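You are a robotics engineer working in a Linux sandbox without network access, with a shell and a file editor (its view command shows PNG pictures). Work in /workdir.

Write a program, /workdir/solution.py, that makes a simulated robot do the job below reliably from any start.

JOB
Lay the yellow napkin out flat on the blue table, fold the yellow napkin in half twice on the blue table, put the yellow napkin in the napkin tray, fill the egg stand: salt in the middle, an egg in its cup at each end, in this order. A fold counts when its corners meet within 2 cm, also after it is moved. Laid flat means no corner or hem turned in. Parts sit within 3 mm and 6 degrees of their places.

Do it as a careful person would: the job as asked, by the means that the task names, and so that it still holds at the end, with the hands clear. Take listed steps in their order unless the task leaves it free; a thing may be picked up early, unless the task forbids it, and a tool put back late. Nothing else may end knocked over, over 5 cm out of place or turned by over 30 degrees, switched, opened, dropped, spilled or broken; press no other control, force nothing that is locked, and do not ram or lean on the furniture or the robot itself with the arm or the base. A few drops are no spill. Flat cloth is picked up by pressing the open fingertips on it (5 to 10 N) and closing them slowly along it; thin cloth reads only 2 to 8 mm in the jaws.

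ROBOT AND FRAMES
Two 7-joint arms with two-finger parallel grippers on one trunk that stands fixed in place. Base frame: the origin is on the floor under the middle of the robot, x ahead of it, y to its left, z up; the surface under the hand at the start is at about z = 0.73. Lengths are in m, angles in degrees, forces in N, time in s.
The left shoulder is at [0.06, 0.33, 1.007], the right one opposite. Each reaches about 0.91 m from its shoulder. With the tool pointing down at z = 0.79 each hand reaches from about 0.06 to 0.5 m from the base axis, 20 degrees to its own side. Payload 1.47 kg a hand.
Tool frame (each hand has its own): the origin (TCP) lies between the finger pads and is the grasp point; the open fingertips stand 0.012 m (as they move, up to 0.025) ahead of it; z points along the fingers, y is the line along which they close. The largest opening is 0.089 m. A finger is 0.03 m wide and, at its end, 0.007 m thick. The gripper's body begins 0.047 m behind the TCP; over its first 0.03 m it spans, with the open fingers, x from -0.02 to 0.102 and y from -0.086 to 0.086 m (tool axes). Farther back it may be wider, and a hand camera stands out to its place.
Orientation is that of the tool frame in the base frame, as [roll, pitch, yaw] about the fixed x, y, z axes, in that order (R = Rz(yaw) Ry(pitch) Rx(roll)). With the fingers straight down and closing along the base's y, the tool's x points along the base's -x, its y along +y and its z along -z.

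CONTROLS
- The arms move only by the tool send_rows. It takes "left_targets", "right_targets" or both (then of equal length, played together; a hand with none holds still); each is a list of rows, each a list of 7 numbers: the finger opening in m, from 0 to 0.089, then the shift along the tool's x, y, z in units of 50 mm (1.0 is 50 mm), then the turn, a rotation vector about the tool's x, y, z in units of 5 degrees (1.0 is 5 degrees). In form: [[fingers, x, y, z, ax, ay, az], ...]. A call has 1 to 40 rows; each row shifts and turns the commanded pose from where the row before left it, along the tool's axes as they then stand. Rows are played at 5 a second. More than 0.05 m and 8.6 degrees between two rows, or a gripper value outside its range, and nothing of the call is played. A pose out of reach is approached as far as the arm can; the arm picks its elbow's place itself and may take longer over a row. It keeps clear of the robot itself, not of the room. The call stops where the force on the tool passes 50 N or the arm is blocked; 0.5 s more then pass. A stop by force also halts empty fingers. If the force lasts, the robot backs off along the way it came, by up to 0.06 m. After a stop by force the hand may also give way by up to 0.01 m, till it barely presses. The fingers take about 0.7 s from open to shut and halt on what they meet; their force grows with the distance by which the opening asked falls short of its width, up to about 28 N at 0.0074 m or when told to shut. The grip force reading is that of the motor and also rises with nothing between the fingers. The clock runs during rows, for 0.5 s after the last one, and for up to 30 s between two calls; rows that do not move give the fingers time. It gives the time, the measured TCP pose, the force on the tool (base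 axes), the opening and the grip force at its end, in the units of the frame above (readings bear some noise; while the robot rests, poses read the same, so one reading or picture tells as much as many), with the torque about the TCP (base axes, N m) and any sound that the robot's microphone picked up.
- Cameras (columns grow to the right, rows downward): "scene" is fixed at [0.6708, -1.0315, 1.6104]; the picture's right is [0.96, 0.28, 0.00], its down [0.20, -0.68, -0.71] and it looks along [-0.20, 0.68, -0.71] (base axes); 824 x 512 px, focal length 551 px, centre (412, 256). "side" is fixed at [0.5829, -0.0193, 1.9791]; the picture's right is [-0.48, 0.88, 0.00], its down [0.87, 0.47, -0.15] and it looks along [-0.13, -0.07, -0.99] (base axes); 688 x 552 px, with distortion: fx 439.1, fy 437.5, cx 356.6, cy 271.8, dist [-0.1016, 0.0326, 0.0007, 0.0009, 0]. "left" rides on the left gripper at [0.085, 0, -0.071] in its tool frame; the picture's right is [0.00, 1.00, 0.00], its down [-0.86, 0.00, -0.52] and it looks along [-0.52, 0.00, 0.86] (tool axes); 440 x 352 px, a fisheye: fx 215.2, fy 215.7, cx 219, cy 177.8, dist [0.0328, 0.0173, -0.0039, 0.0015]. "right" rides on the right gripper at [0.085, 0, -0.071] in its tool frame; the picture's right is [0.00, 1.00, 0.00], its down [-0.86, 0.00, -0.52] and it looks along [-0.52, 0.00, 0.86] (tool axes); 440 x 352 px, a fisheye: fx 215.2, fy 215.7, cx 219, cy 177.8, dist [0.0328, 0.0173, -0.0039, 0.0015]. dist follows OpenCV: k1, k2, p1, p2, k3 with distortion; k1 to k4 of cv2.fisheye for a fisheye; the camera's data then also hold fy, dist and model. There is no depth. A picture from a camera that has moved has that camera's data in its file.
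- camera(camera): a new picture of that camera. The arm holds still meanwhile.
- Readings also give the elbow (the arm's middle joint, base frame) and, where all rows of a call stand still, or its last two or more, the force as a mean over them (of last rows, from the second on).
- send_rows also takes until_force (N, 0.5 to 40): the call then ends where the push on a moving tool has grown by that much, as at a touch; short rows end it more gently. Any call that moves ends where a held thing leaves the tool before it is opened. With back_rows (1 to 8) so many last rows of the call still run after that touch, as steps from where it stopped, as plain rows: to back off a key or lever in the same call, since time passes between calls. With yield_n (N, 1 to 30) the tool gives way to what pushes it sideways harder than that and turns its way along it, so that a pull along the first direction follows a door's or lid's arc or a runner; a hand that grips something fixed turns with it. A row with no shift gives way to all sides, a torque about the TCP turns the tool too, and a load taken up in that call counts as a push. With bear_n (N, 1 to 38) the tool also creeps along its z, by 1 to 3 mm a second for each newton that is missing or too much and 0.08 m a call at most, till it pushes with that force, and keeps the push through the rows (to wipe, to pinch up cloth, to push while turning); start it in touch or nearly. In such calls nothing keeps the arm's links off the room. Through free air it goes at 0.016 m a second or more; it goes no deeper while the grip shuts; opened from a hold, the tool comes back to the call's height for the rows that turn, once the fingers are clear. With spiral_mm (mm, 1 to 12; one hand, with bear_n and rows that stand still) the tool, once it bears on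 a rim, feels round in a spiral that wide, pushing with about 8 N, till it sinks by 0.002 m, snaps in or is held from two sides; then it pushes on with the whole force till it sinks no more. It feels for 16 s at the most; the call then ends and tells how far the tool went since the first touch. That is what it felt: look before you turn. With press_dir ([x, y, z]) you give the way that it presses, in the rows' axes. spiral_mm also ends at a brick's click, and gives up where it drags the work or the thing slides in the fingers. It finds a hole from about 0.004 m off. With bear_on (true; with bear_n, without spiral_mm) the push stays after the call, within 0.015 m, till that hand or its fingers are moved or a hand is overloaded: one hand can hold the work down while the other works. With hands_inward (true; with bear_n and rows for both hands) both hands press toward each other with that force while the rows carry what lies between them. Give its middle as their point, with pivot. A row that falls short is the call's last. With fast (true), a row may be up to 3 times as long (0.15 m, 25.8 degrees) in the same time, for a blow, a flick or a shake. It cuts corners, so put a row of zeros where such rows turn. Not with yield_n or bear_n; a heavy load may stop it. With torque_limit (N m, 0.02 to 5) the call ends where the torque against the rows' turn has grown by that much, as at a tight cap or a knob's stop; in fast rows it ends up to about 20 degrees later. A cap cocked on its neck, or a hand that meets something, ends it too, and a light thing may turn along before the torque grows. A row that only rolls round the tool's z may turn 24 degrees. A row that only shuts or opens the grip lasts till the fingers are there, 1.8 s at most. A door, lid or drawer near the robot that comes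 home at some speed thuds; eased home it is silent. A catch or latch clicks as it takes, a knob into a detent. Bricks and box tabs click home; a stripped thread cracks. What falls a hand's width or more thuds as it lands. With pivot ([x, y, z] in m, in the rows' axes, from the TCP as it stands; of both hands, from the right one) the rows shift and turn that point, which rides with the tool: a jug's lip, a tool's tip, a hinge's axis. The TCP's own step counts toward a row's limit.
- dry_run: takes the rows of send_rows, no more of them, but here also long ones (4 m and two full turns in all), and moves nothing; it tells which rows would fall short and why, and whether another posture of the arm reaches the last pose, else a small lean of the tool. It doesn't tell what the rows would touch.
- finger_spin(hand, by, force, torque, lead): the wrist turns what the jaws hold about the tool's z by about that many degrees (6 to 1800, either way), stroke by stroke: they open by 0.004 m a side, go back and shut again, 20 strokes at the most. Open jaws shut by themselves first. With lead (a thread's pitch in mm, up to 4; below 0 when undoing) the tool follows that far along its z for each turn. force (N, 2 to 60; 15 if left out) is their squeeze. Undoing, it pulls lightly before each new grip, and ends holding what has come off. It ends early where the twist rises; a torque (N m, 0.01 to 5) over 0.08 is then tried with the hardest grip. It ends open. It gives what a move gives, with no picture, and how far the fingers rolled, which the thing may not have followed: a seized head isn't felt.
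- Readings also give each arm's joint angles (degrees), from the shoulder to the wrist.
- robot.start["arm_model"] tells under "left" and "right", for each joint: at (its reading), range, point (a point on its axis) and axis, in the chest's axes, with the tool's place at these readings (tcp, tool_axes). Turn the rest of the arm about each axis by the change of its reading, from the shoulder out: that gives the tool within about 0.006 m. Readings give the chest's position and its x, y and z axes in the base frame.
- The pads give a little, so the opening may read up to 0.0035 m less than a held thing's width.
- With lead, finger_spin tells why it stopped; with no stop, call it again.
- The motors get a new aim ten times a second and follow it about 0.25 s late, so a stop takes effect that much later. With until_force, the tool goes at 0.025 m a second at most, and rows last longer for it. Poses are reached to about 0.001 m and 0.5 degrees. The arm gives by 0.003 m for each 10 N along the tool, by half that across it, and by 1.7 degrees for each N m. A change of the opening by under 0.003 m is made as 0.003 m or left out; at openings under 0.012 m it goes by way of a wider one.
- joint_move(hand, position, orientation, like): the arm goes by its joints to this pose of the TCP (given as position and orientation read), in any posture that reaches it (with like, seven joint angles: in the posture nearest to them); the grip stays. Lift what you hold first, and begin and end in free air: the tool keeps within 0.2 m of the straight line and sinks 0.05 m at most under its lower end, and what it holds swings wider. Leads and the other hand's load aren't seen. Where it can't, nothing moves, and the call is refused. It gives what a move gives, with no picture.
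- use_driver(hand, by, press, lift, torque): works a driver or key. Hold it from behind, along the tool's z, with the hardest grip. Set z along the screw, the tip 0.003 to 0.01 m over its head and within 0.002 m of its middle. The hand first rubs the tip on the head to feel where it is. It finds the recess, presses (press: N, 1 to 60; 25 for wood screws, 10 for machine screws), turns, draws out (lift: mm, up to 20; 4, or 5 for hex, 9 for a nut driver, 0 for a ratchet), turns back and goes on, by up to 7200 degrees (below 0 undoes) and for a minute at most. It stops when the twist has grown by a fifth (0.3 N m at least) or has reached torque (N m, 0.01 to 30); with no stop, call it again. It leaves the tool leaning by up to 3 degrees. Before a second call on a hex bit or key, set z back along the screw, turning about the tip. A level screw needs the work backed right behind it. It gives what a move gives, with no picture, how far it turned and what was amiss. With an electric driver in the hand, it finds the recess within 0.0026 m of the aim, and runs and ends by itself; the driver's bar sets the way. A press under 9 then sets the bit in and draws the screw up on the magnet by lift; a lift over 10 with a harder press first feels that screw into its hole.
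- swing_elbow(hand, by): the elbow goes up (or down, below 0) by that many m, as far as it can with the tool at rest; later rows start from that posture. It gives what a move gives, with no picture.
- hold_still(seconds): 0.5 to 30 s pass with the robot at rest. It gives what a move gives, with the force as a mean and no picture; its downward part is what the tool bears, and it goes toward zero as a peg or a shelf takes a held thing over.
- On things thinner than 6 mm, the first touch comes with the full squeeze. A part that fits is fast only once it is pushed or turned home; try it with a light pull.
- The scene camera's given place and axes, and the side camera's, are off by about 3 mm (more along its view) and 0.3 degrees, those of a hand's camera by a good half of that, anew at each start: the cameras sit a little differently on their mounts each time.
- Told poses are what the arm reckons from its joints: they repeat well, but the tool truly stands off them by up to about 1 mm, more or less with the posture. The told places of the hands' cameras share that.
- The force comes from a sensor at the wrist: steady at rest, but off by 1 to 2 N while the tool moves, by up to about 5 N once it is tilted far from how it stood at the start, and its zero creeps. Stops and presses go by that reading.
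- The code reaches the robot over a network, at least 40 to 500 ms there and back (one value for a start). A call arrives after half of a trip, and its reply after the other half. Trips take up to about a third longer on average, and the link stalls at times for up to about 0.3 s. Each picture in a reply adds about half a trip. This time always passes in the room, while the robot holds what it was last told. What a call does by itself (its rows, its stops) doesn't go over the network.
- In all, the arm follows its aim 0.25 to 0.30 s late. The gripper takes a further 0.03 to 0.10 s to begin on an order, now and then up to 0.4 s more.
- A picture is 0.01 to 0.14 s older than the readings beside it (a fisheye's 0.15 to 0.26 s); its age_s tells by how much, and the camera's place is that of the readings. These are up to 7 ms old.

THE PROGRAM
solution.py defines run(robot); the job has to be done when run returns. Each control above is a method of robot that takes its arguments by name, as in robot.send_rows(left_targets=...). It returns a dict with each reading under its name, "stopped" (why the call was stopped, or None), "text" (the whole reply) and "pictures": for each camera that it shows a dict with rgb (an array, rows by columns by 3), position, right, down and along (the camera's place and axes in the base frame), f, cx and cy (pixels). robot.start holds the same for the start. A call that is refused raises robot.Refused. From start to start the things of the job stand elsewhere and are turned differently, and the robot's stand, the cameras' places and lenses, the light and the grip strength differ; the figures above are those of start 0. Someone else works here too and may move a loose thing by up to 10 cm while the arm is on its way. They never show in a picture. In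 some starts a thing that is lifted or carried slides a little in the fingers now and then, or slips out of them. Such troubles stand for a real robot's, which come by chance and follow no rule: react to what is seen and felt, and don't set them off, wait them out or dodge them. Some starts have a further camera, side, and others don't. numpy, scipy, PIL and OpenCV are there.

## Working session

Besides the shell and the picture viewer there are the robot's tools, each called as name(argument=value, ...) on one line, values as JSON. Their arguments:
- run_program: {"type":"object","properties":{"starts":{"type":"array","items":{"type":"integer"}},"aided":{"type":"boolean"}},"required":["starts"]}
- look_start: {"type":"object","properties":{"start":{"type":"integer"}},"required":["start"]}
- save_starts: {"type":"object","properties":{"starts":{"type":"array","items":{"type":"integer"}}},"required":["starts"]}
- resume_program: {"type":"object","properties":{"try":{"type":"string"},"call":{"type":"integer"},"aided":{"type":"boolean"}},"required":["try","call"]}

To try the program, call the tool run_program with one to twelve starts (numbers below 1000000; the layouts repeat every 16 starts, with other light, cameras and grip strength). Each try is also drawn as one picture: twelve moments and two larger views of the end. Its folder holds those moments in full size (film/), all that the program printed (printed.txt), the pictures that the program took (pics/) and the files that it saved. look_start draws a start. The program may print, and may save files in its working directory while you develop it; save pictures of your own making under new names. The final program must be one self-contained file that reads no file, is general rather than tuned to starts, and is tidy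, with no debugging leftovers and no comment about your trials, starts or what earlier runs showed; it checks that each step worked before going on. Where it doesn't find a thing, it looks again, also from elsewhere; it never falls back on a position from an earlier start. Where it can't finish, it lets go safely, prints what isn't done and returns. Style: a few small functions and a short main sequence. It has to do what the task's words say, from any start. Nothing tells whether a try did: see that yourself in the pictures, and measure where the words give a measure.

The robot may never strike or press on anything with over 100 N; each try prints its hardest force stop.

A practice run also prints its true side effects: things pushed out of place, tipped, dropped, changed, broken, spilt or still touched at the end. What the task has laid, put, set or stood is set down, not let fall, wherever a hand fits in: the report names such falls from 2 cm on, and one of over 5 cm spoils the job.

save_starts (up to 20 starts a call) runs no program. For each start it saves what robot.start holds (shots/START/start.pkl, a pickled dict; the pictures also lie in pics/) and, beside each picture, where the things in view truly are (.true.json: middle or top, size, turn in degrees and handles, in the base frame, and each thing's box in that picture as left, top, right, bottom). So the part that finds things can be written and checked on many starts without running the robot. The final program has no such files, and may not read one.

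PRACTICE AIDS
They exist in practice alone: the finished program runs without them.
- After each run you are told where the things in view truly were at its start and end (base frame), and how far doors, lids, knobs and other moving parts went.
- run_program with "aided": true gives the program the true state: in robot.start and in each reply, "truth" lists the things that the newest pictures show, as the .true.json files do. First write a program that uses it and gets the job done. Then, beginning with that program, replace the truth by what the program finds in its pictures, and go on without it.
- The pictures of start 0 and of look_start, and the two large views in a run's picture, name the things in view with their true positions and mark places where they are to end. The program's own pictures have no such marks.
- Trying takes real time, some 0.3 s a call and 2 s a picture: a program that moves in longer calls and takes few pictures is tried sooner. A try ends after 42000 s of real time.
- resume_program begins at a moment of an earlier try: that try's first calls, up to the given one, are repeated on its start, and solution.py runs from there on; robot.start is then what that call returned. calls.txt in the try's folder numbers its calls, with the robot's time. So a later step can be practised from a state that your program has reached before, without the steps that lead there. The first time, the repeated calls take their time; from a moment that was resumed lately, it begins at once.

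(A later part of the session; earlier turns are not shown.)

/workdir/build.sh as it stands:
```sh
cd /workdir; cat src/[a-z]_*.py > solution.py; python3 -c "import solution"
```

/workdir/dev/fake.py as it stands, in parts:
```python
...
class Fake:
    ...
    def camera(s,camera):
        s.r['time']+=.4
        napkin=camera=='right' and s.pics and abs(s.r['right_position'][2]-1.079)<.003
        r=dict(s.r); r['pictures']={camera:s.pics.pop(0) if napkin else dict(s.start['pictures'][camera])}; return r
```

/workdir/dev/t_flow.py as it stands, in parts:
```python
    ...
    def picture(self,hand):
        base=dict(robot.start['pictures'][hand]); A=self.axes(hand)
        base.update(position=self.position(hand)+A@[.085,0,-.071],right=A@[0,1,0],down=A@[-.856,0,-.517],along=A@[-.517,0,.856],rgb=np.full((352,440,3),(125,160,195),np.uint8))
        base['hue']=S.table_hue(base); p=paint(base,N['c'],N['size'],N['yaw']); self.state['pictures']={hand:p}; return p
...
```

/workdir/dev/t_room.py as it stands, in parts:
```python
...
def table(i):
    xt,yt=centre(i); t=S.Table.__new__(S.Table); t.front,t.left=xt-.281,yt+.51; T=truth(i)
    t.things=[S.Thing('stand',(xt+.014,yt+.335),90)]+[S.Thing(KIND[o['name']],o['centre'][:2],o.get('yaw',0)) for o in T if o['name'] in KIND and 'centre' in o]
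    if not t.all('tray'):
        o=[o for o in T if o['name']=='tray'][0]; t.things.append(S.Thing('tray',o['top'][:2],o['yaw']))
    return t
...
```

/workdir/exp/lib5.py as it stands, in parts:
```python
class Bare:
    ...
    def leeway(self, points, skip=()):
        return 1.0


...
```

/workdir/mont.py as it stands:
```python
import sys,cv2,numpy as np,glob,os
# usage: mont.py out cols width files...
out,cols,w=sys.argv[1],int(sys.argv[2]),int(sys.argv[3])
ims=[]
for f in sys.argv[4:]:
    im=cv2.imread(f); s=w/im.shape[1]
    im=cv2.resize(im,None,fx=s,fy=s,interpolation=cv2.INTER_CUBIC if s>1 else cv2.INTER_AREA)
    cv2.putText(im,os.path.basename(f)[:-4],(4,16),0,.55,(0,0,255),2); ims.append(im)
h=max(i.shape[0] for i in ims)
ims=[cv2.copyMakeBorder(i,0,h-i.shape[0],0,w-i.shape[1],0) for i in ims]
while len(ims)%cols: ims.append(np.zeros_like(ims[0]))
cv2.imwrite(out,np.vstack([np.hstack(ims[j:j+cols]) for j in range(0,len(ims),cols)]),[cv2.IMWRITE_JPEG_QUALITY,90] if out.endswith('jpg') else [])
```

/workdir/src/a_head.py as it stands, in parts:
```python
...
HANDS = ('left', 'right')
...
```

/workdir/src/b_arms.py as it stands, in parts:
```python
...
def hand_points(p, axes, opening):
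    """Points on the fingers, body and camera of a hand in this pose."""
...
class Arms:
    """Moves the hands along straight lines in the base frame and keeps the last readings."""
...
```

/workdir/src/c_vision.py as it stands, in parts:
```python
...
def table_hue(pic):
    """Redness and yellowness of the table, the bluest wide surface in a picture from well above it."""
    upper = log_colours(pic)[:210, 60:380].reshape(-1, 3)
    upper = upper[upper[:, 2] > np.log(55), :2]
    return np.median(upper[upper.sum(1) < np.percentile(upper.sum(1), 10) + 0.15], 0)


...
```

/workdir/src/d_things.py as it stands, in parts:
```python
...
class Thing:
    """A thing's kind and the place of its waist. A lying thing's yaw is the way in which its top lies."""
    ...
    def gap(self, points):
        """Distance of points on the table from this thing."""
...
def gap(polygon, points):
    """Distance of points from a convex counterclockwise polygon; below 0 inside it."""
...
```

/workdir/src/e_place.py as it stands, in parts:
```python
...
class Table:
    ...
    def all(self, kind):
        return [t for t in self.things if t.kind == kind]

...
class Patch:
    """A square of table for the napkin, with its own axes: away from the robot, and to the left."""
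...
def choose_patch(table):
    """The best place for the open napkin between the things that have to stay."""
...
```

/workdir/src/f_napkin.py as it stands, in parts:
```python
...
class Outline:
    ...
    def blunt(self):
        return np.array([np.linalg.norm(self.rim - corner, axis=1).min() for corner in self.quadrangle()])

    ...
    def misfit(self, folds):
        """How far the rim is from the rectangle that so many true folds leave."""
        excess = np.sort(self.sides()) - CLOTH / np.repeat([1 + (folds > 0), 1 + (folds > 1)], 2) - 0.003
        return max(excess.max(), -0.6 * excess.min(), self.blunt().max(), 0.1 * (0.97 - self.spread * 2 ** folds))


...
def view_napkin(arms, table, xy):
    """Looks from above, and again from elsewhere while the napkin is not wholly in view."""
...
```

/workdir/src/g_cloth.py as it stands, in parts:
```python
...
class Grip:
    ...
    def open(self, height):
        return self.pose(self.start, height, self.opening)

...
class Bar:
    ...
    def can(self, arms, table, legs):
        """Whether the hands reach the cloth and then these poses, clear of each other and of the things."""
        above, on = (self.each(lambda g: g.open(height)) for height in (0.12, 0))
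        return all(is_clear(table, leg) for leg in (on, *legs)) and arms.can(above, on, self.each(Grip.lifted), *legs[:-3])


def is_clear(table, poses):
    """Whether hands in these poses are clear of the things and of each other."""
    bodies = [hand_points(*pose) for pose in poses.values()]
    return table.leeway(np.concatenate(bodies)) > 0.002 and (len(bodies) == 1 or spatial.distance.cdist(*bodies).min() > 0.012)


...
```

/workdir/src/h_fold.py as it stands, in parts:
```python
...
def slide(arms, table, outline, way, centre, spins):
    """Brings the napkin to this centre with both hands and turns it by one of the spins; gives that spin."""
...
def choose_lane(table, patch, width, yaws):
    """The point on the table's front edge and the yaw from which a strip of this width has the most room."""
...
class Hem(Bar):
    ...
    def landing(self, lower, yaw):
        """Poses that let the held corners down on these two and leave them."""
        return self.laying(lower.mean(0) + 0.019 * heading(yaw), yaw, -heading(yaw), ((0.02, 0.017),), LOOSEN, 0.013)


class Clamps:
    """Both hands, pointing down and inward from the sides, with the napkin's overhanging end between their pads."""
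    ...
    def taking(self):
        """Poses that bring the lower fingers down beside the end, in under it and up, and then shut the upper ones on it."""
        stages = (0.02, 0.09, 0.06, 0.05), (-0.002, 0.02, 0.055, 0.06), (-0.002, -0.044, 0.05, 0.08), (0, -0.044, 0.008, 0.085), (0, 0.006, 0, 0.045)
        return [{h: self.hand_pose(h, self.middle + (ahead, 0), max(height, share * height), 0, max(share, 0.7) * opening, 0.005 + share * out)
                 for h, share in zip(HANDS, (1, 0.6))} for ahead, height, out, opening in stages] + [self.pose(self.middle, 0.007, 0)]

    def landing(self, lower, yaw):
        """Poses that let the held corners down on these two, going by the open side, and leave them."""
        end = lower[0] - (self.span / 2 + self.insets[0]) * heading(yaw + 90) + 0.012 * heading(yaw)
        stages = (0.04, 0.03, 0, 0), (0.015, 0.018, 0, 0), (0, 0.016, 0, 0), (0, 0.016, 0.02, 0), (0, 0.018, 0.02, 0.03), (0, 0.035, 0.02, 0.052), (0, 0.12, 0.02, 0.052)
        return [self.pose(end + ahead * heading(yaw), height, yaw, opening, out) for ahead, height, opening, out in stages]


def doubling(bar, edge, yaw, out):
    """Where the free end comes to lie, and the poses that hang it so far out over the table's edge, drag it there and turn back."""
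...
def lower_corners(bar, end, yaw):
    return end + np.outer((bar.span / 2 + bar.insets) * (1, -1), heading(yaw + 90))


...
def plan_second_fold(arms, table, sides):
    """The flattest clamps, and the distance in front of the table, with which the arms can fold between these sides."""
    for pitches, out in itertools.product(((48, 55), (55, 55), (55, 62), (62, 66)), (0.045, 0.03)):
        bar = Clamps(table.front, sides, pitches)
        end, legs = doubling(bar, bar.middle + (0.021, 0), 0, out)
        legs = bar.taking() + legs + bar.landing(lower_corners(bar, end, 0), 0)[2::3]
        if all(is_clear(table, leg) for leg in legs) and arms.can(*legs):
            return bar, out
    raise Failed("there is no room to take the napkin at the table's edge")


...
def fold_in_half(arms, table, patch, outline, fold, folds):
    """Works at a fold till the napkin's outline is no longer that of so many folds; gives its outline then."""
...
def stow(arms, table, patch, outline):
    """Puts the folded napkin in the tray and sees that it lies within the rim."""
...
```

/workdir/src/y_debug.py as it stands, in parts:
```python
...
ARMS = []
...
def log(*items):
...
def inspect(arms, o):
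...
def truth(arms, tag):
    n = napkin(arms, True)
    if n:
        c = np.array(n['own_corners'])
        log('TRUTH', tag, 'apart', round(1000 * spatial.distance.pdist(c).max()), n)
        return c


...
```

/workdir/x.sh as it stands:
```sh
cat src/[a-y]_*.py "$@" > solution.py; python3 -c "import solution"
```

```bash
cd /workdir; cat exp/lib6.py; ls exp dev
```

```text
class Stub:
    front, left = 0.27, 0.395
    spot = Table.spot

    def __init__(self, arms):
        self.things = [Thing('tray', (0.452, -0.367), -117), Thing('holder', (0.419, 0.221), -97), Thing('egg', (0.328, 0.242)), Thing('stand', (0.565, 0.22), -90)]

    room, leeway = Table.room, Table.leeway


OVERHANG, DEPTHS, PITCHES, ROLL = 0.026, np.array([0.036, 0.021]), {'left': 48, 'right': 55}, 0


def slanted(hand, xy, height, opening, pitch, roll=0.0, yaw=0.0):
    """The hand pointing down and inward, with the tip of its lower pad at this place."""
    axes = turn(UP, yaw) @ turn((SIDE[hand], 0, 0), pitch - 90) @ down(SIDE[hand] * (180 + roll))
    return at(xy, TABLE + height) - (TIPS - 0.014 * (opening / OPEN) ** 3) * axes[:, 2] + axes[:, 1] * np.sign(axes[2, 1]) * opening / 2, axes, opening


class Clamps:
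    hands, yaw = HANDS, 0.0

    def __init__(self, front, ys):
        tips = ys - DEPTHS * (1, -1)
        self.middle, self.span = np.array([front - 0.021, np.mean(tips)]), tips[0] - tips[1]
        self.grips = [Hem(0, 0.02, 0)]

    def pose(self, middle, height, yaw, opening=0.0, out=0.0, pitch=None):
        raised = ramp(height, 0.025, 0.125)
        return {h: slanted(h, middle + SIDE[h] * (self.span / 2 + out) * heading(yaw + 90), height, opening, pitch or PITCHES[h], ROLL * raised, yaw) for h in HANDS}


def overhang(arms, table, outline):
    corners = outline.facing(-heading(0))
    spin = 90 - bearing(corners[0] - corners[1])
    turned = swept(corners, corners.mean(0), spin)[-1]
    stages = swept(corners, corners.mean(0) + (table.front - OVERHANG - turned[0, 0], 0), spin)
    spots = {h: np.array([0.72 * side, 0.72 * (1 - side), 0.28 * (1 - side), 0.28 * side]) @ stages for h, side in zip(HANDS, (0.88, 0.12))}
    log('OVERHANG', spin, stages[0], stages[-1])
    log(push(arms, table, spots, {h: 270 * SIDE[h] + spin * np.linspace(-0.5, 0.5, 7) for h in HANDS}, 0.012))
    rim = view_napkin(arms, table, outline.middle).rim
    ys = rim[np.abs(rim[:, 0] - table.front - 0.015) < 0.01, 1]
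    return np.array([ys.max() - 0.002, ys.min() + 0.002])


def clamp(arms, bar):
    def under(dx, height, out, opening):
        return {h: slanted(h, bar.middle + (dx, SIDE[h] * (bar.span / 2 + out * share)), height * (share if height < 0 else 1), opening * max(share, 0.7), PITCHES[h]) for h, share in zip(HANDS, (1, 0.6))}
    path = [under(0.02, 0.09, 0.06, 0.05), under(-0.002, 0.02, 0.055, 0.06), under(-0.002, -0.044, 0.05, 0.08), under(0.002, -0.044, 0.008, 0.085)]
    while not arms.can(*path):
        for h in HANDS:
            PITCHES[h] += 3 * (not arms.can(*({h: leg[h]} for leg in path)))
        log(PITCHES)
        path = [under(0.02, 0.09, 0.06, 0.05), under(-0.002, 0.02, 0.055, 0.06), under(-0.002, -0.044, 0.05, 0.08), under(0.002, -0.044, 0.008, 0.085)]
        assert max(PITCHES.values()) < 66
    assert not arms.travel(path[0])
    assert not arms.move(*path[1:3], {**path[3], 'step': 0.02}, step=0.03)
    snap(arms, 'under')
    arms.move(under(0.001, -0.018, 0.004, 0.07), step=0.008)
    snap(arms, 'touch')
    arms.move(under(0, 0.006, 0, 0.045), step=0.008)
    snap(arms, 'raised')
    arms.move({**under(0, 0.007, -0.002, 0.0), 'rows': 6}, {'rows': 1})
    bar.span -= 0.004
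    snap(arms, 'shut')
dev:
curls.py
fake.py
folds.py
fsheet.py
naps.py
opens.py
render.py
rp
show.sh
stages.py
synth.py
t_above.py
t_bar.py
t_c2.py
t_corner.py
t_edges.py
t_fake.py
t_fit.py
t_flow.py
t_front.py
t_nap.py
t_paint.py
t_replay.py
t_room.py
t_sits.py
t_stand.py
t_things.py
t_top.py
t_tow.py
util.py
z_napkin.py
z_stand.py

exp:
base.py
e1.py
e15.py
e18.py
e2.py
e21.py
e22.py
e24.py
e25.py
e26.py
e27.py
e28.py
e30.py
e31.py
e32.py
e33.py
e36.py
e38.py
e39.py
e41.py
e42.py
e43.py
e44.py
e45.py
f_cloth_old.py
lib2.py
lib3.py
lib4.py
lib5.py
lib6.py
```

```bash
cd /workdir; cat > dev/t_clear.py <<'EOF'
import sys
sys.path[:0]=['/workdir','/workdir/dev']
import numpy as np, solution as S, t_room
from scipy import spatial
for i in map(int,sys.argv[1:]):
    tab=t_room.table(i); patch=S.choose_patch(tab)
    tab.things=[t for t in tab.things if t.kind in S.BLOCKS or S.gap(patch.corners,t.xy)>.06]
    e,_=S.choose_lane(tab,patch,.3,[0])
    sides=e[1]+np.array([.082,-.082])
    bar=S.Clamps(tab.front,sides,(48,55))
    end,legs=S.doubling(bar,bar.middle+(.021,0),0,.045)
    legs=bar.taking()+legs+bar.landing(S.lower_corners(bar,end,0),0)[2::3]
    b=[[S.hand_points(*p) for p in leg.values()] for leg in legs]
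    print(i,'span',round(bar.span,3),'hand',[round(1000*spatial.distance.cdist(*x).min()) for x in b],'room',min(round(1000*tab.leeway(np.concatenate(x))) for x in b))
EOF
python3 dev/t_clear.py 0 1 2 3 4 5 6 9 10 11 12 14 15; cat exp/e45.py exp/lib5.py; cat runs/045*/log.txt | cut -c1-260
```

```text
0 span 0.097 hand [125, 102, 62, 6, 37, 86, 86, 86, 86, 86, 86, 86, 86, 86, 159] room 49
1 span 0.097 hand [125, 102, 62, 6, 37, 86, 86, 86, 86, 86, 86, 86, 86, 86, 159] room 55
2 span 0.097 hand [125, 102, 62, 6, 37, 86, 86, 86, 86, 86, 86, 86, 86, 86, 159] room 53
3 span 0.097 hand [125, 102, 62, 6, 37, 86, 86, 86, 86, 86, 86, 86, 86, 86, 159] room 58
4 span 0.097 hand [125, 102, 62, 6, 37, 86, 86, 86, 86, 86, 86, 86, 86, 86, 159] room 41
5 span 0.097 hand [125, 102, 62, 6, 37, 86, 86, 86, 86, 86, 86, 86, 86, 86, 159] room 47
6 span 0.097 hand [125, 102, 62, 6, 37, 86, 86, 86, 86, 86, 86, 86, 86, 86, 159] room 35
9 span 0.097 hand [125, 102, 62, 6, 37, 86, 86, 86, 86, 86, 86, 86, 86, 86, 159] room 28
10 span 0.097 hand [125, 102, 62, 6, 37, 86, 86, 86, 86, 86, 86, 86, 86, 86, 159] room 28
11 span 0.097 hand [125, 102, 62, 6, 37, 86, 86, 86, 86, 86, 86, 86, 86, 86, 159] room 48
12 span 0.097 hand [125, 102, 62, 6, 37, 86, 86, 86, 86, 86, 86, 86, 86, 86, 159] room 41
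14 span 0.097 hand [125, 102, 62, 6, 37, 86, 86, 86, 86, 86, 86, 86, 86, 86, 159] room 34
15 span 0.097 hand [125, 102, 62, 6, 37, 86, 86, 86, 86, 86, 86, 86, 86, 86, 159] room 28


def run(robot):
    arms = Arms(robot)
    ARMS.append(arms)
    table = Stub(arms)
    arms.hue['right'] = table_hue(robot.camera(camera='right')['pictures']['right'])
    outline = view_napkin(arms, table, np.array([0.45, -0.04]))
    arms.picture('left')
    slide(arms, table, outline, heading(0), np.array([0.47, -0.04]), (-85, -75))
    outline = view_napkin(arms, table, np.array([0.45, -0.04]))
    bar = Clamps(table.front, overhang(arms, table, outline))
    log('bar', bar.middle, bar.span)
    clamp(arms, bar)
    edge = np.array([table.front, bar.middle[1]])
    end, legs = doubling(bar, edge, 0, 0.022)
    arms.move(bar.pose(bar.middle + (0.008, 0), 0.045, 0), step=0.015)
    snap(arms, 'lifted')
    arms.move(*lifting(bar, outline.middle - (0.04, 0), edge, 0, CLOTH - 0.02)[:-1], legs[0], step=0.04)
    snap(arms, 'hung')
    offsets = (bar.span / 2 + DEPTHS + 0.002) * np.array([1, -1])
    arms.move(*legs[:-1], {'rows': 2}, step=0.035)
    for ahead, height in ((0.12, 0.1), (0.07, 0.075), (0.035, 0.06)):
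        arms.move(bar.pose(end + (ahead, 0), height, 0), {'rows': 2}, step=0.025)
        c = corners_mm(arms, 'look')
        lower = near_corners(arms, end + np.outer(offsets, heading(90)), heading(0))
        for h in HANDS:
            shot(arms, h, 'look' + h)
    c = snap(arms, 'look')
    low = c[np.argsort(c[:, 2])[:2], :2].mean(0)
    yaw = 0
    middle = low - offsets[0] * heading(yaw + 90) + 0.008 * heading(yaw)
    log('aim', low, middle, yaw)
    arms.move(bar.pose(middle + 0.012 * heading(yaw), 0.03, yaw), {**bar.pose(middle, 0.016, yaw), 'step': 0.012}, {'rows': 1}, step=0.03)
    snap(arms, 'down')
    arms.move({**bar.pose(middle, 0.016, yaw, 0.02), 'rows': 2}, {'rows': 1}, {**bar.pose(middle, 0.02, yaw, 0.02, 0.048), 'step': 0.01})
    snap(arms, 'released')
    arms.move({h: (arms.position(h) + UP * 0.1,) for h in HANDS})
    view_napkin(arms, table, np.array([0.42, -0.04]))


class Bare:
    front = 0.27

    def leeway(self, points, skip=()):
        return 1.0


def sideways(hand, pitch, roll=0, swing=0, yaw=0):
    return turn(UP, SIDE[hand] * swing) @ turn((0, 1, 0), -roll) @ turn((1, 0, 0), -SIDE[hand] * (90 - pitch)) @ down(yaw)


def lower_tip(tip, axes, opening):
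    upward = axes[:, 1] * np.sign(axes[2, 1])
    return np.asarray(tip) - (TIPS - 0.014 * (opening / OPEN) ** 3) * axes[:, 2] + upward * opening / 2, axes, opening


def corners_mm(arms, tag):
    n = napkin(arms, True)
    c = np.array(n['own_corners'])
    log(tag, np.round((c - [0, 0, TABLE]) * 1000).astype(int).tolist(), [round(arms.width(h) * 1000, 1) for h in HANDS], *(np.round(arms.state[h + '_force'], 1) for h in HANDS))
    return c


FILM = {h: [] for h in HANDS}


def snap(arms, tag):
    for h in HANDS:
        im = cv2.resize(arms.picture(h)['rgb'][110:290, 120:320, ::-1], None, fx=2, fy=2, interpolation=cv2.INTER_CUBIC)
        cv2.putText(im, f"{tag} w={arms.width(h) * 1000:.1f}", (5, 350), 0, .8, (0, 255, 0), 2)
        FILM[h].append(im)
    cv2.imwrite('stages.png', np.vstack([np.hstack(FILM[h]) for h in HANDS]))
    return corners_mm(arms, tag)
 225.9 view 1 0.517 [0.336, 0.165, 0.342, 0.168] [2.0, 4.0, 3.0, 3.0] own=[[0.314, -0.191, 0.735], [0.32, -0.189, 0.731], [0.318, 0.141, 0.733], [0.306, 0.132, 0.741]] top=0.744 open=0.5
 225.9 quad [[0.3058, 0.1425], [0.3105, -0.1932], [0.4754, -0.1941], [0.474, 0.1477]]
 225.9 joints [8, -29, 4, 129, 2, 80, 101] [28, -2, 6, 101, 0, 81, 124]
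 225.9 SLIDE -85 [0.0786, -0.0157]
 240.1 TRUTH slid apart 330 own=[[0.296, 0.02, 0.735], [0.299, 0.013, 0.731], [0.625, 0.05, 0.731], [0.618, 0.06, 0.736]] top=0.744 open=0.5
 242.7 view 2 0.509 [0.164, 0.338, 0.165, 0.337] [4.0, 1.0, 2.0, 3.0] own=[[0.296, 0.02, 0.735], [0.299, 0.013, 0.731], [0.625, 0.05, 0.731], [0.618, 0.06, 0.736]] top=0.744 open=0.5
 242.7 quad [[0.2916, 0.0215], [0.3103, -0.1419], [0.6463, -0.1039], [0.6261, 0.0598]]
 242.7 joints [-2, -30, 10, 129, 6, 80, 96] [47, -2, -13, 101, 0, 81, 124]
 242.7 OVERHANG -6.532 [[0.2916, 0.0215], [0.3103, -0.1419], [0.6463, -0.1039], [0.6261, 0.0598]] [[0.244, 0.0412], [0.244, -0.1232], [0.5822, -0.1237], [0.5807, 0.0412]]
 253.4 TRUTH slid apart 331 own=[[0.248, 0.038, 0.734], [0.256, 0.026, 0.72], [0.579, 0.033, 0.731], [0.574, 0.043, 0.737]] top=0.744 open=0.49
 253.4 True
 255.4 view 3 0.515 [0.168, 0.34, 0.162, 0.335] [0.0, 2.0, 2.0, 4.0] own=[[0.248, 0.038, 0.734], [0.256, 0.026, 0.72], [0.579, 0.033, 0.731], [0.574, 0.043, 0.737]] top=0.744 open=0.49
 255.4 quad [[0.2456, 0.0404], [0.2432, -0.1273], [0.5836, -0.1219], [0.5811, 0.0404]]
 255.4 joints [-2, -30, 11, 129, 6, 81, 96] [48, 1, -16, 97, 0, 81, 122]
 255.4 bar [0.249, -0.0509] 0.104
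 261.3 under [[248, 38, 4], [256, 26, -10], [579, 33, 1], [574, 43, 7]] [86.2, 58.9] [-2.3, 1.2, 0.2] [-0.1, -2.4, 0.2]
 263.2 touch [[250, 37, 20], [256, 26, 7], [579, 33, 1], [574, 43, 7]] [69.8, 48.8] [-3.4, -1.6, -3.9] [-0.2, 0.7, -0.2]
 264.9 raised [[260, 30, 44], [258, 20, 29], [579, 33, 1], [574, 43, 7]] [44.9, 31.6] [-0.1, -0.3, 0.0] [0.5, 0.6, -0.2]
 267.4 shut [[259, 26, 42], [257, 17, 30], [579, 33, 1], [573, 43, 7]] [2.3, 2.0] [0.2, -4.4, 0.3] [0.5, 4.6, -0.4]
 269.2 lifted [[267, 28, 80], [265, 19, 68], [579, 33, 1], [573, 43, 7]] [2.3, 2.0] [0.3, -7.4, 0.1] [0.6, 8.0, -0.3]
 272.7 hung [[258, 29, 352], [256, 20, 341], [263, 28, 17], [289, 38, 27]] [2.3, 2.0] [0.2, -8.4, 0.4] [0.0, 8.1, -0.7]
 279.7 look [[434, 28, 133], [433, 20, 122], [339, 39, 13], [348, 46, 1]] [2.0, 2.0] [0.3, -8.9, 0.2] [0.1, 9.1, -0.4]
 279.7 corners [0.328, 0.0442] [0.3295, -0.1129] expected [[0.305, 0.0372], [0.305, -0.1239]]
 282.1 look [[385, 28, 109], [384, 19, 98], [339, 39, 13], [348, 46, 1]] [2.0, 2.0] [0.3, -9.3, 0.0] [0.7, 9.7, -0.1]
 282.1 corners [0.33, 0.0437] [0.3295, -0.1119] expected [[0.305, 0.0372], [0.305, -0.1239]]
 284.4 look [[350, 29, 92], [349, 20, 82], [339, 39, 13], [348, 46, 1]] [2.0, 2.0] [0.1, -9.6, 0.2] [0.1, 9.7, -0.3]
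 284.4 corners None None expected [[0.305, 0.0372], [0.305, -0.1239]]
 284.4 look [[350, 29, 92], [349, 20, 82], [339, 39, 13], [348, 46, 1]] [2.0, 2.0] [0.1, -9.6, 0.2] [0.1, 9.7, -0.3]
 284.4 aim [0.3435, 0.0425] [0.3515, -0.0455] 0
 287.3 down [[361, 33, 49], [360, 25, 39], [339, 39, 13], [347, 46, 1]] [2.0, 2.0] [0.6, -9.4, 0.3] [0.7, 9.5, -0.1]
 290.1 released [[354, 41, 20], [363, 34, 8], [338, 39, 11], [347, 47, 1]] [19.9, 19.5] [0.2, -0.6, 0.2] [0.8, 0.7, -0.2]
 294.1 view 10 0.248 [0.157, 0.165, 0.161, 0.175] [3.0, 2.0, 0.0, 14.0] own=[[0.354, 0.041, 0.75], [0.363, 0.034, 0.738], [0.338, 0.039, 0.741], [0.347, 0.047, 0.731]] top=0.765 open=0.24
 294.1 quad [[0.3334, -0.1211], [0.4902, -0.1288], [0.4955, 0.0359], [0.3353, 0.0538]]
 294.1 joints [4, -29, 6, 129, 3, 81, 99] [76, -9, -37, 106, -5, 81, 130]
```

```bash
cd /workdir; python3 - <<'EOF'
import re
p='src/h_fold.py'; s=open(p).read()
s=s.replace("""        if all(is_clear(table, leg) for leg in legs) and arms.can(*legs):
            return bar, out""","""        if all(is_clear(table, {h: leg[h]}) for leg in legs for h in HANDS) and arms.can(*legs):
            return bar, out""")
open(p,'w').write(s)
EOF
cat > exp/lib7.py <<'EOF'


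class Stub(Table):
    front, left = 0.27, 0.395

    def __init__(self, arms):
        self.things = [Thing('tray', (0.452, -0.367), -117), Thing('holder', (0.419, 0.221), -97), Thing('egg', (0.328, 0.242)), Thing('stand', (0.565, 0.22), -90)]
EOF
cat > exp/e46.py <<'EOF'


def run(robot):
    arms = Arms(robot)
    ARMS.append(arms)
    table = Stub(arms)
    patch = Patch((0.47, -0.04), 0)
    arms.hue['right'] = table_hue(robot.camera(camera='right')['pictures']['right'])
    outline = view_napkin(arms, table, np.array([0.45, -0.04]))
    arms.picture('left')
    try:
        slide(arms, table, outline, patch.away, patch.centre, (-85, -75, -60))
        outline = fold_in_half(arms, table, patch, view_napkin(arms, table, patch.centre), fold_second, 1)
        log('QUARTER', outline.misfit(2), outline.sides(), outline.blunt())
        inspect(arms, outline)
        stow(arms, table, patch, outline)
        truth(arms, 'in')
    except Exception:
        import traceback
        log(*traceback.format_exc().split('\n')[-6:])
EOF
sh build.sh; W=150 G='FOLD' python3 dev/t_flow.py 0 4 5 9 | cut -c1-150; sh x.sh exp/lib7.py exp/e46.py
```

```text
== layout 0 3.5 s
  36.0 FOLD out 0.040 lane [0.27, -0.19] 0 span 0.294
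  85.0 FOLD out 0.045 {'left': 48, 'right': 55} [0.249, -0.1975] span 0.095
== layout 4 3.6 s
  36.6 FOLD out 0.040 lane [0.42, -0.105] 0 span 0.294
  85.4 FOLD out 0.045 {'left': 48, 'right': 55} [0.399, -0.1125] span 0.095
== layout 5 3.4 s
  36.6 FOLD out 0.040 lane [0.27, -0.025] 0 span 0.294
  87.4 FOLD out 0.045 {'left': 48, 'right': 55} [0.249, -0.0375] span 0.095
== layout 9 3.4 s
  35.8 FOLD out 0.040 lane [0.32, -0.06] 4 span 0.294
  84.8 FOLD out 0.045 {'left': 48, 'right': 55} [0.299, -0.0675] span 0.095
```

resume_program(try="037_start53", call=152, aided=true)

```text
start 53: the program ran to its end; ended at 339 s after 89 calls; force stops 0; side effects: none; picture: runs/046_start53/film.png
truly, at the start (base frame, m): yellow napkin middle [0.441, -0.096, 0.751], its own corners [[0.516, -0.093, 0.731], [0.486, -0.186, 0.731], [0.426, -0.164, 0.731], [0.433, 0.031, 0.731]], 21% lying open; blue table top [0.551, -0.115, 0.73], turned -90.0 degrees; tray top [0.452, -0.367, 0.736], turned -117.0 degrees; egg cup middle [0.428, 0.334, 0.753], turned -98.0 degrees; boiled egg middle [0.327, 0.326, 0.758], turned 25.0 degrees; egg cup middle [0.352, 0.102, 0.753], turned 173.0 degrees; boiled egg middle [0.328, 0.242, 0.75], turned -71.0 degrees; salt shaker middle [0.49, 0.053, 0.76], turned 147.0 degrees; pulp egg holder middle [0.419, 0.221, 0.74], turned -97.0 degrees; egg stand middle [0.565, 0.22, 0.74], turned -90.0 degrees; napkin tray middle [0.452, -0.367, 0.744], turned -117.0 degrees
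truly, at the end (base frame, m): yellow napkin middle [0.45, -0.379, 0.74], its own corners [[0.426, -0.272, 0.751], [0.41, -0.28, 0.741], [0.415, -0.274, 0.742], [0.423, -0.267, 0.737]], 26% lying open; blue table top [0.551, -0.115, 0.73], turned -90.0 degrees; tray top [0.452, -0.367, 0.736], turned -117.0 degrees; egg cup middle [0.428, 0.334, 0.753], turned -98.0 degrees; boiled egg middle [0.327, 0.326, 0.758], turned 25.0 degrees; egg cup middle [0.665, 0.187, 0.753], turned 173.0 degrees; boiled egg middle [0.328, 0.242, 0.75], turned -71.0 degrees; salt shaker middle [0.664, 0.277, 0.76], turned 147.0 degrees; napkin tray middle [0.452, -0.367, 0.744], turned -117.0 degrees; terrace window handle middle [0.775, -0.428, 1.349], turned to 0.0 degrees (shut 0.0, open 90.0)
truly, parts that move: radio tuning knob turns from 0 (shut) to 270 (open) degrees: 0 at the start, 0 to 0 on the way, 0 at the end; terrace window handle turns from 0 (shut) to 90 (open) degrees: 0 at the start, 0 to 0 on the way, 0 at the end
```

```bash
cd /workdir; cat runs/046*/log.txt | grep -v "joints\|quad" | cut -c1-240; ls runs/046*
```

```text
 225.9 view 1 0.517 [0.336, 0.165, 0.341, 0.168] [2.0, 3.0, 3.0, 3.0] own=[[0.314, -0.191, 0.735], [0.32, -0.189, 0.731], [0.318, 0.141, 0.733], [0.306, 0.132, 0.741]] top=0.744 open=0.5
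 225.9 SLIDE -85 [0.0786, -0.0155]
 240.3 TRUTH slid apart 331 own=[[0.296, 0.022, 0.735], [0.299, 0.015, 0.731], [0.626, 0.05, 0.731], [0.618, 0.06, 0.736]] top=0.744 open=0.5
 242.8 view 2 0.509 [0.164, 0.34, 0.165, 0.335] [3.0, 2.0, 2.0, 3.0] own=[[0.296, 0.022, 0.735], [0.299, 0.015, 0.731], [0.626, 0.05, 0.731], [0.618, 0.06, 0.736]] top=0.744 open=0.5
 242.8 OVERHANG -6.554 [0.2675, -0.025] [[0.2921, 0.0233], [0.3086, -0.1401], [0.6465, -0.1039], [0.6254, 0.0598]]
 254.1 TRUTH slid apart 332 own=[[0.243, 0.05, 0.732], [0.252, 0.037, 0.718], [0.575, 0.04, 0.731], [0.569, 0.051, 0.737]] top=0.745 open=0.5
 256.9 view 3 0.507 [0.168, 0.334, 0.162, 0.333] [7.0, 1.0, 0.0, 4.0] own=[[0.243, 0.05, 0.732], [0.252, 0.037, 0.718], [0.575, 0.04, 0.731], [0.569, 0.051, 0.737]] top=0.745 open=0.5
 256.9 FOLD out 0.045 {'left': 48, 'right': 55} [0.2515, -0.0395] span 0.095
 256.9 TRUTH before apart 332 own=[[0.243, 0.05, 0.732], [0.252, 0.037, 0.718], [0.575, 0.04, 0.731], [0.569, 0.051, 0.737]] top=0.745 open=0.5
 259.8 unmoved 0.956
 265.0 TRUTH shut apart 322 own=[[0.259, 0.042, 0.777], [0.255, 0.03, 0.763], [0.575, 0.04, 0.731], [0.569, 0.051, 0.737]] top=0.777 open=0.49
 270.4 TRUTH hung apart 335 own=[[0.26, 0.041, 1.084], [0.247, 0.029, 1.077], [0.236, 0.033, 0.75], [0.255, 0.043, 0.755]] top=1.084 open=0.08
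 276.4 corners [0.3205, 0.0746] [0.315, -0.0805] expected [[0.3025, 0.0491], [0.3025, -0.113]]
 276.4 TRUTH look apart 123 own=[[0.39, 0.042, 0.837], [0.385, 0.03, 0.824], [0.332, 0.071, 0.742], [0.338, 0.078, 0.731]] top=0.837 open=0.27
 279.0 tips [[0.3313, 0.0325, 0.7464], [0.3284, -0.0615, 0.7461]] [0.002, 0.0023]
 282.3 TRUTH released apart 22 own=[[0.337, 0.081, 0.748], [0.33, 0.066, 0.734], [0.33, 0.071, 0.734], [0.336, 0.079, 0.731]] top=0.756 open=0.26
 284.7 view 7 0.263 [0.167, 0.168, 0.171, 0.169] [3.0, 7.0, 1.0, 0.0] own=[[0.337, 0.081, 0.748], [0.33, 0.066, 0.734], [0.33, 0.071, 0.734], [0.336, 0.079, 0.731]] top=0.756 open=0.26
 284.7 QUARTER 0.007 [0.1669, 0.1684, 0.1713, 0.1695] [0.0032, 0.0073, 0.0005, 0.0002]
 287.8 TRUTH close apart 22 own=[[0.337, 0.081, 0.748], [0.33, 0.066, 0.734], [0.33, 0.071, 0.734], [0.336, 0.079, 0.731]] top=0.756 open=0.26
 294.4 IN TRAY 0.297 yaw -51.471 65.623 [-0.0465, 0.3538]
 294.4 LINE 24.604 [0.4123, -0.007]
 294.4 NUDGE [0.0089, 0.0061] -40.623
 306.3 TRUTH slid apart 22 own=[[0.421, 0.107, 0.748], [0.406, 0.099, 0.734], [0.41, 0.104, 0.734], [0.419, 0.105, 0.731]] top=0.756 open=0.26
 308.1 view 9 0.262 [0.168, 0.168, 0.17, 0.17] [2.0, 7.0, 1.0, 1.0] own=[[0.421, 0.107, 0.748], [0.406, 0.099, 0.734], [0.41, 0.104, 0.734], [0.419, 0.105, 0.731]] top=0.756 open=0.26
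 312.2 IN TRAY 0.315 yaw -91.081 26.116 [-0.0366, 0.3582]
 312.2 STOW tray [0.4492, -0.3656] 62.803 cost 20.818 yaws -91.131 -72.248 final 44.949
 317.3 unmoved 0.946
 325.8 pinch [('r', [0.411, -0.081], -181, [0.0, 0.0])] [0.007] [0.0027]
 325.8 TRUTH lifted apart 21 own=[[0.425, 0.109, 0.747], [0.409, 0.103, 0.734], [0.413, 0.107, 0.734], [0.422, 0.109, 0.731]] top=0.775 open=0.24
 332.5 tips [[0.4748, -0.4473, 0.7429]] [0.0027]
 335.3 TRUTH stowed apart 20 own=[[0.426, -0.272, 0.751], [0.41, -0.28, 0.741], [0.415, -0.274, 0.742], [0.423, -0.267, 0.737]] top=0.768 open=0.26
 337.9 view 10 0.263 [0.168, 0.168, 0.177, 0.172] [3.0, 21.0, 1.0, 5.0] own=[[0.426, -0.272, 0.751], [0.41, -0.28, 0.741], [0.415, -0.274, 0.742], [0.423, -0.267, 0.737]] top=0.768 open=0.26
 337.9 IN TRAY -0.029 yaw -73.862 43.310 [-0.0007, -0.0034]
 337.9 TRUTH in apart 20 own=[[0.426, -0.272, 0.751], [0.41, -0.28, 0.741], [0.415, -0.274, 0.742], [0.423, -0.267, 0.737]] top=0.768 open=0.26
calls.txt
close_08.png
film
film.png
log.txt
nap_01.png
nap_02.png
nap_03.png
nap_07.png
nap_09.png
nap_10.png
peek_04_lift.png
pics
printed.txt
shot_05_lookleft.png
shot_06_lookright.png
solution.py
```

```bash
cd /workdir; python3 mont.py v/m.jpg 4 400 runs/046_start53/{nap_03,peek_04_lift,shot_05_lookleft,shot_06_lookright,nap_07,close_08,nap_09,nap_10}.png
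```

```text
(no output)
```

View /workdir/v/m.jpg

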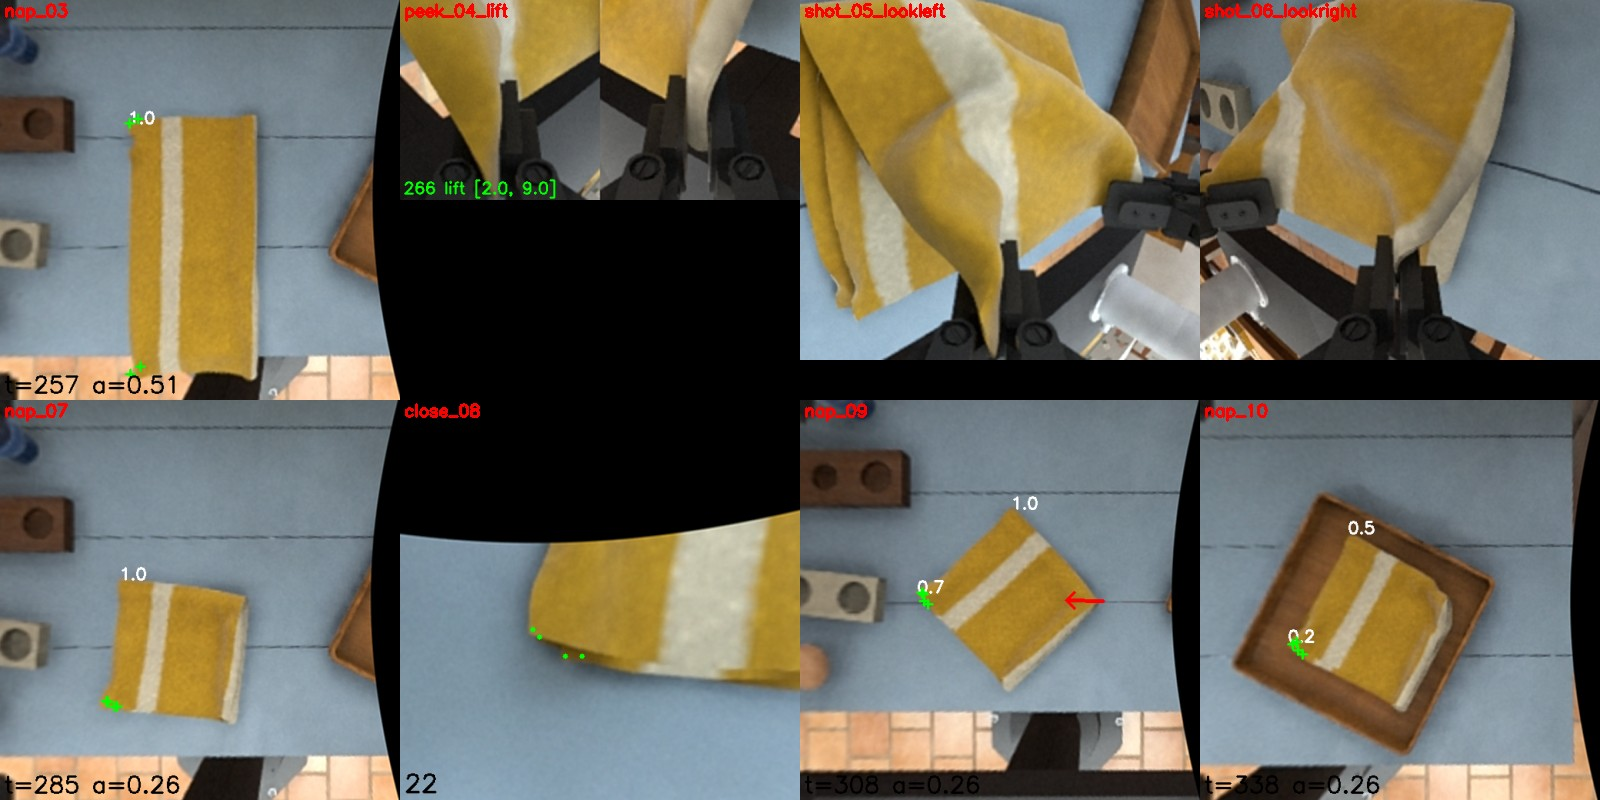

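```bash
cd /workdir
sed -n 150,200p runs/046_start53/calls.txt | cut -c1-200; ls runs/046_start53/pics | tail -40 | tr '\n' ' '; cat runs/046_start53/pics/$(ls runs/046_start53/pics | grep json | tail -1) | head -50
```

```text
150 223.1 s send_rows
151 223.2 s camera
152 224.5 s send_rows
153 224.6 s camera
154 225.9 s send_rows
155 226.0 s camera
156 226.3 s camera
157 226.5 s camera
158 226.7 s dry_run
159 229.1 s send_rows
160 230.2 s send_rows
161 232.0 s send_rows
162 233.6 s send_rows
163 238.5 s send_rows
164 240.3 s send_rows
165 240.3 s camera
166 242.8 s send_rows
167 242.9 s camera
168 243.3 s camera
169 243.5 s dry_run
170 245.3 s send_rows
171 246.4 s send_rows
172 248.2 s send_rows
173 249.8 s send_rows
174 251.7 s send_rows
175 254.1 s send_rows
176 254.2 s camera
177 256.9 s send_rows
178 257.0 s camera
179 257.3 s camera
180 257.5 s dry_run
181 257.6 s camera
182 259.8 s send_rows
183 259.9 s camera
184 265.0 s send_rows
185 265.1 s camera
186 266.4 s send_rows
187 266.4 s camera
188 266.6 s camera
189 270.4 s send_rows
190 270.5 s camera
191 276.4 s send_rows
192 276.5 s camera
193 276.6 s camera
194 276.8 s camera
195 277.0 s camera
196 277.1 s camera
197 279.0 s send_rows
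198 280.3 s send_rows
199 282.3 s send_rows
200 282.4 s camera
224_right.json 224_right.png 225_left.json 225_left.png 226_right.json 226_right.png 227_scene.json 227_scene.png 231_scene.json 231_scene.png 233_right.json 233_right.png 234_scene.json 234_scene.png 236_left.json 236_left.png 237_scene.json 237_scene.png 240_right.json 240_right.png 249_scene.json 249_scene.png 251_right.json 251_right.png 252_scene.json 252_scene.png 254_right.json 254_right.png 258_right.json 258_right.png 265_scene.json 265_scene.png 270_scene.json 270_scene.png 272_right.json 272_right.png 273_scene.json 273_scene.png 274_scene.json 274_scene.png {"position": [0.3727, -0.9548, 1.618], "right": [0.9993, -0.0371, 0.0], "down": [-0.0272, -0.7314, -0.6814], "along": [0.0253, 0.6809, -0.7319], "f": 484.2, "cx": 412.0, "cy": 256.0, "age_s": 0.029}
```

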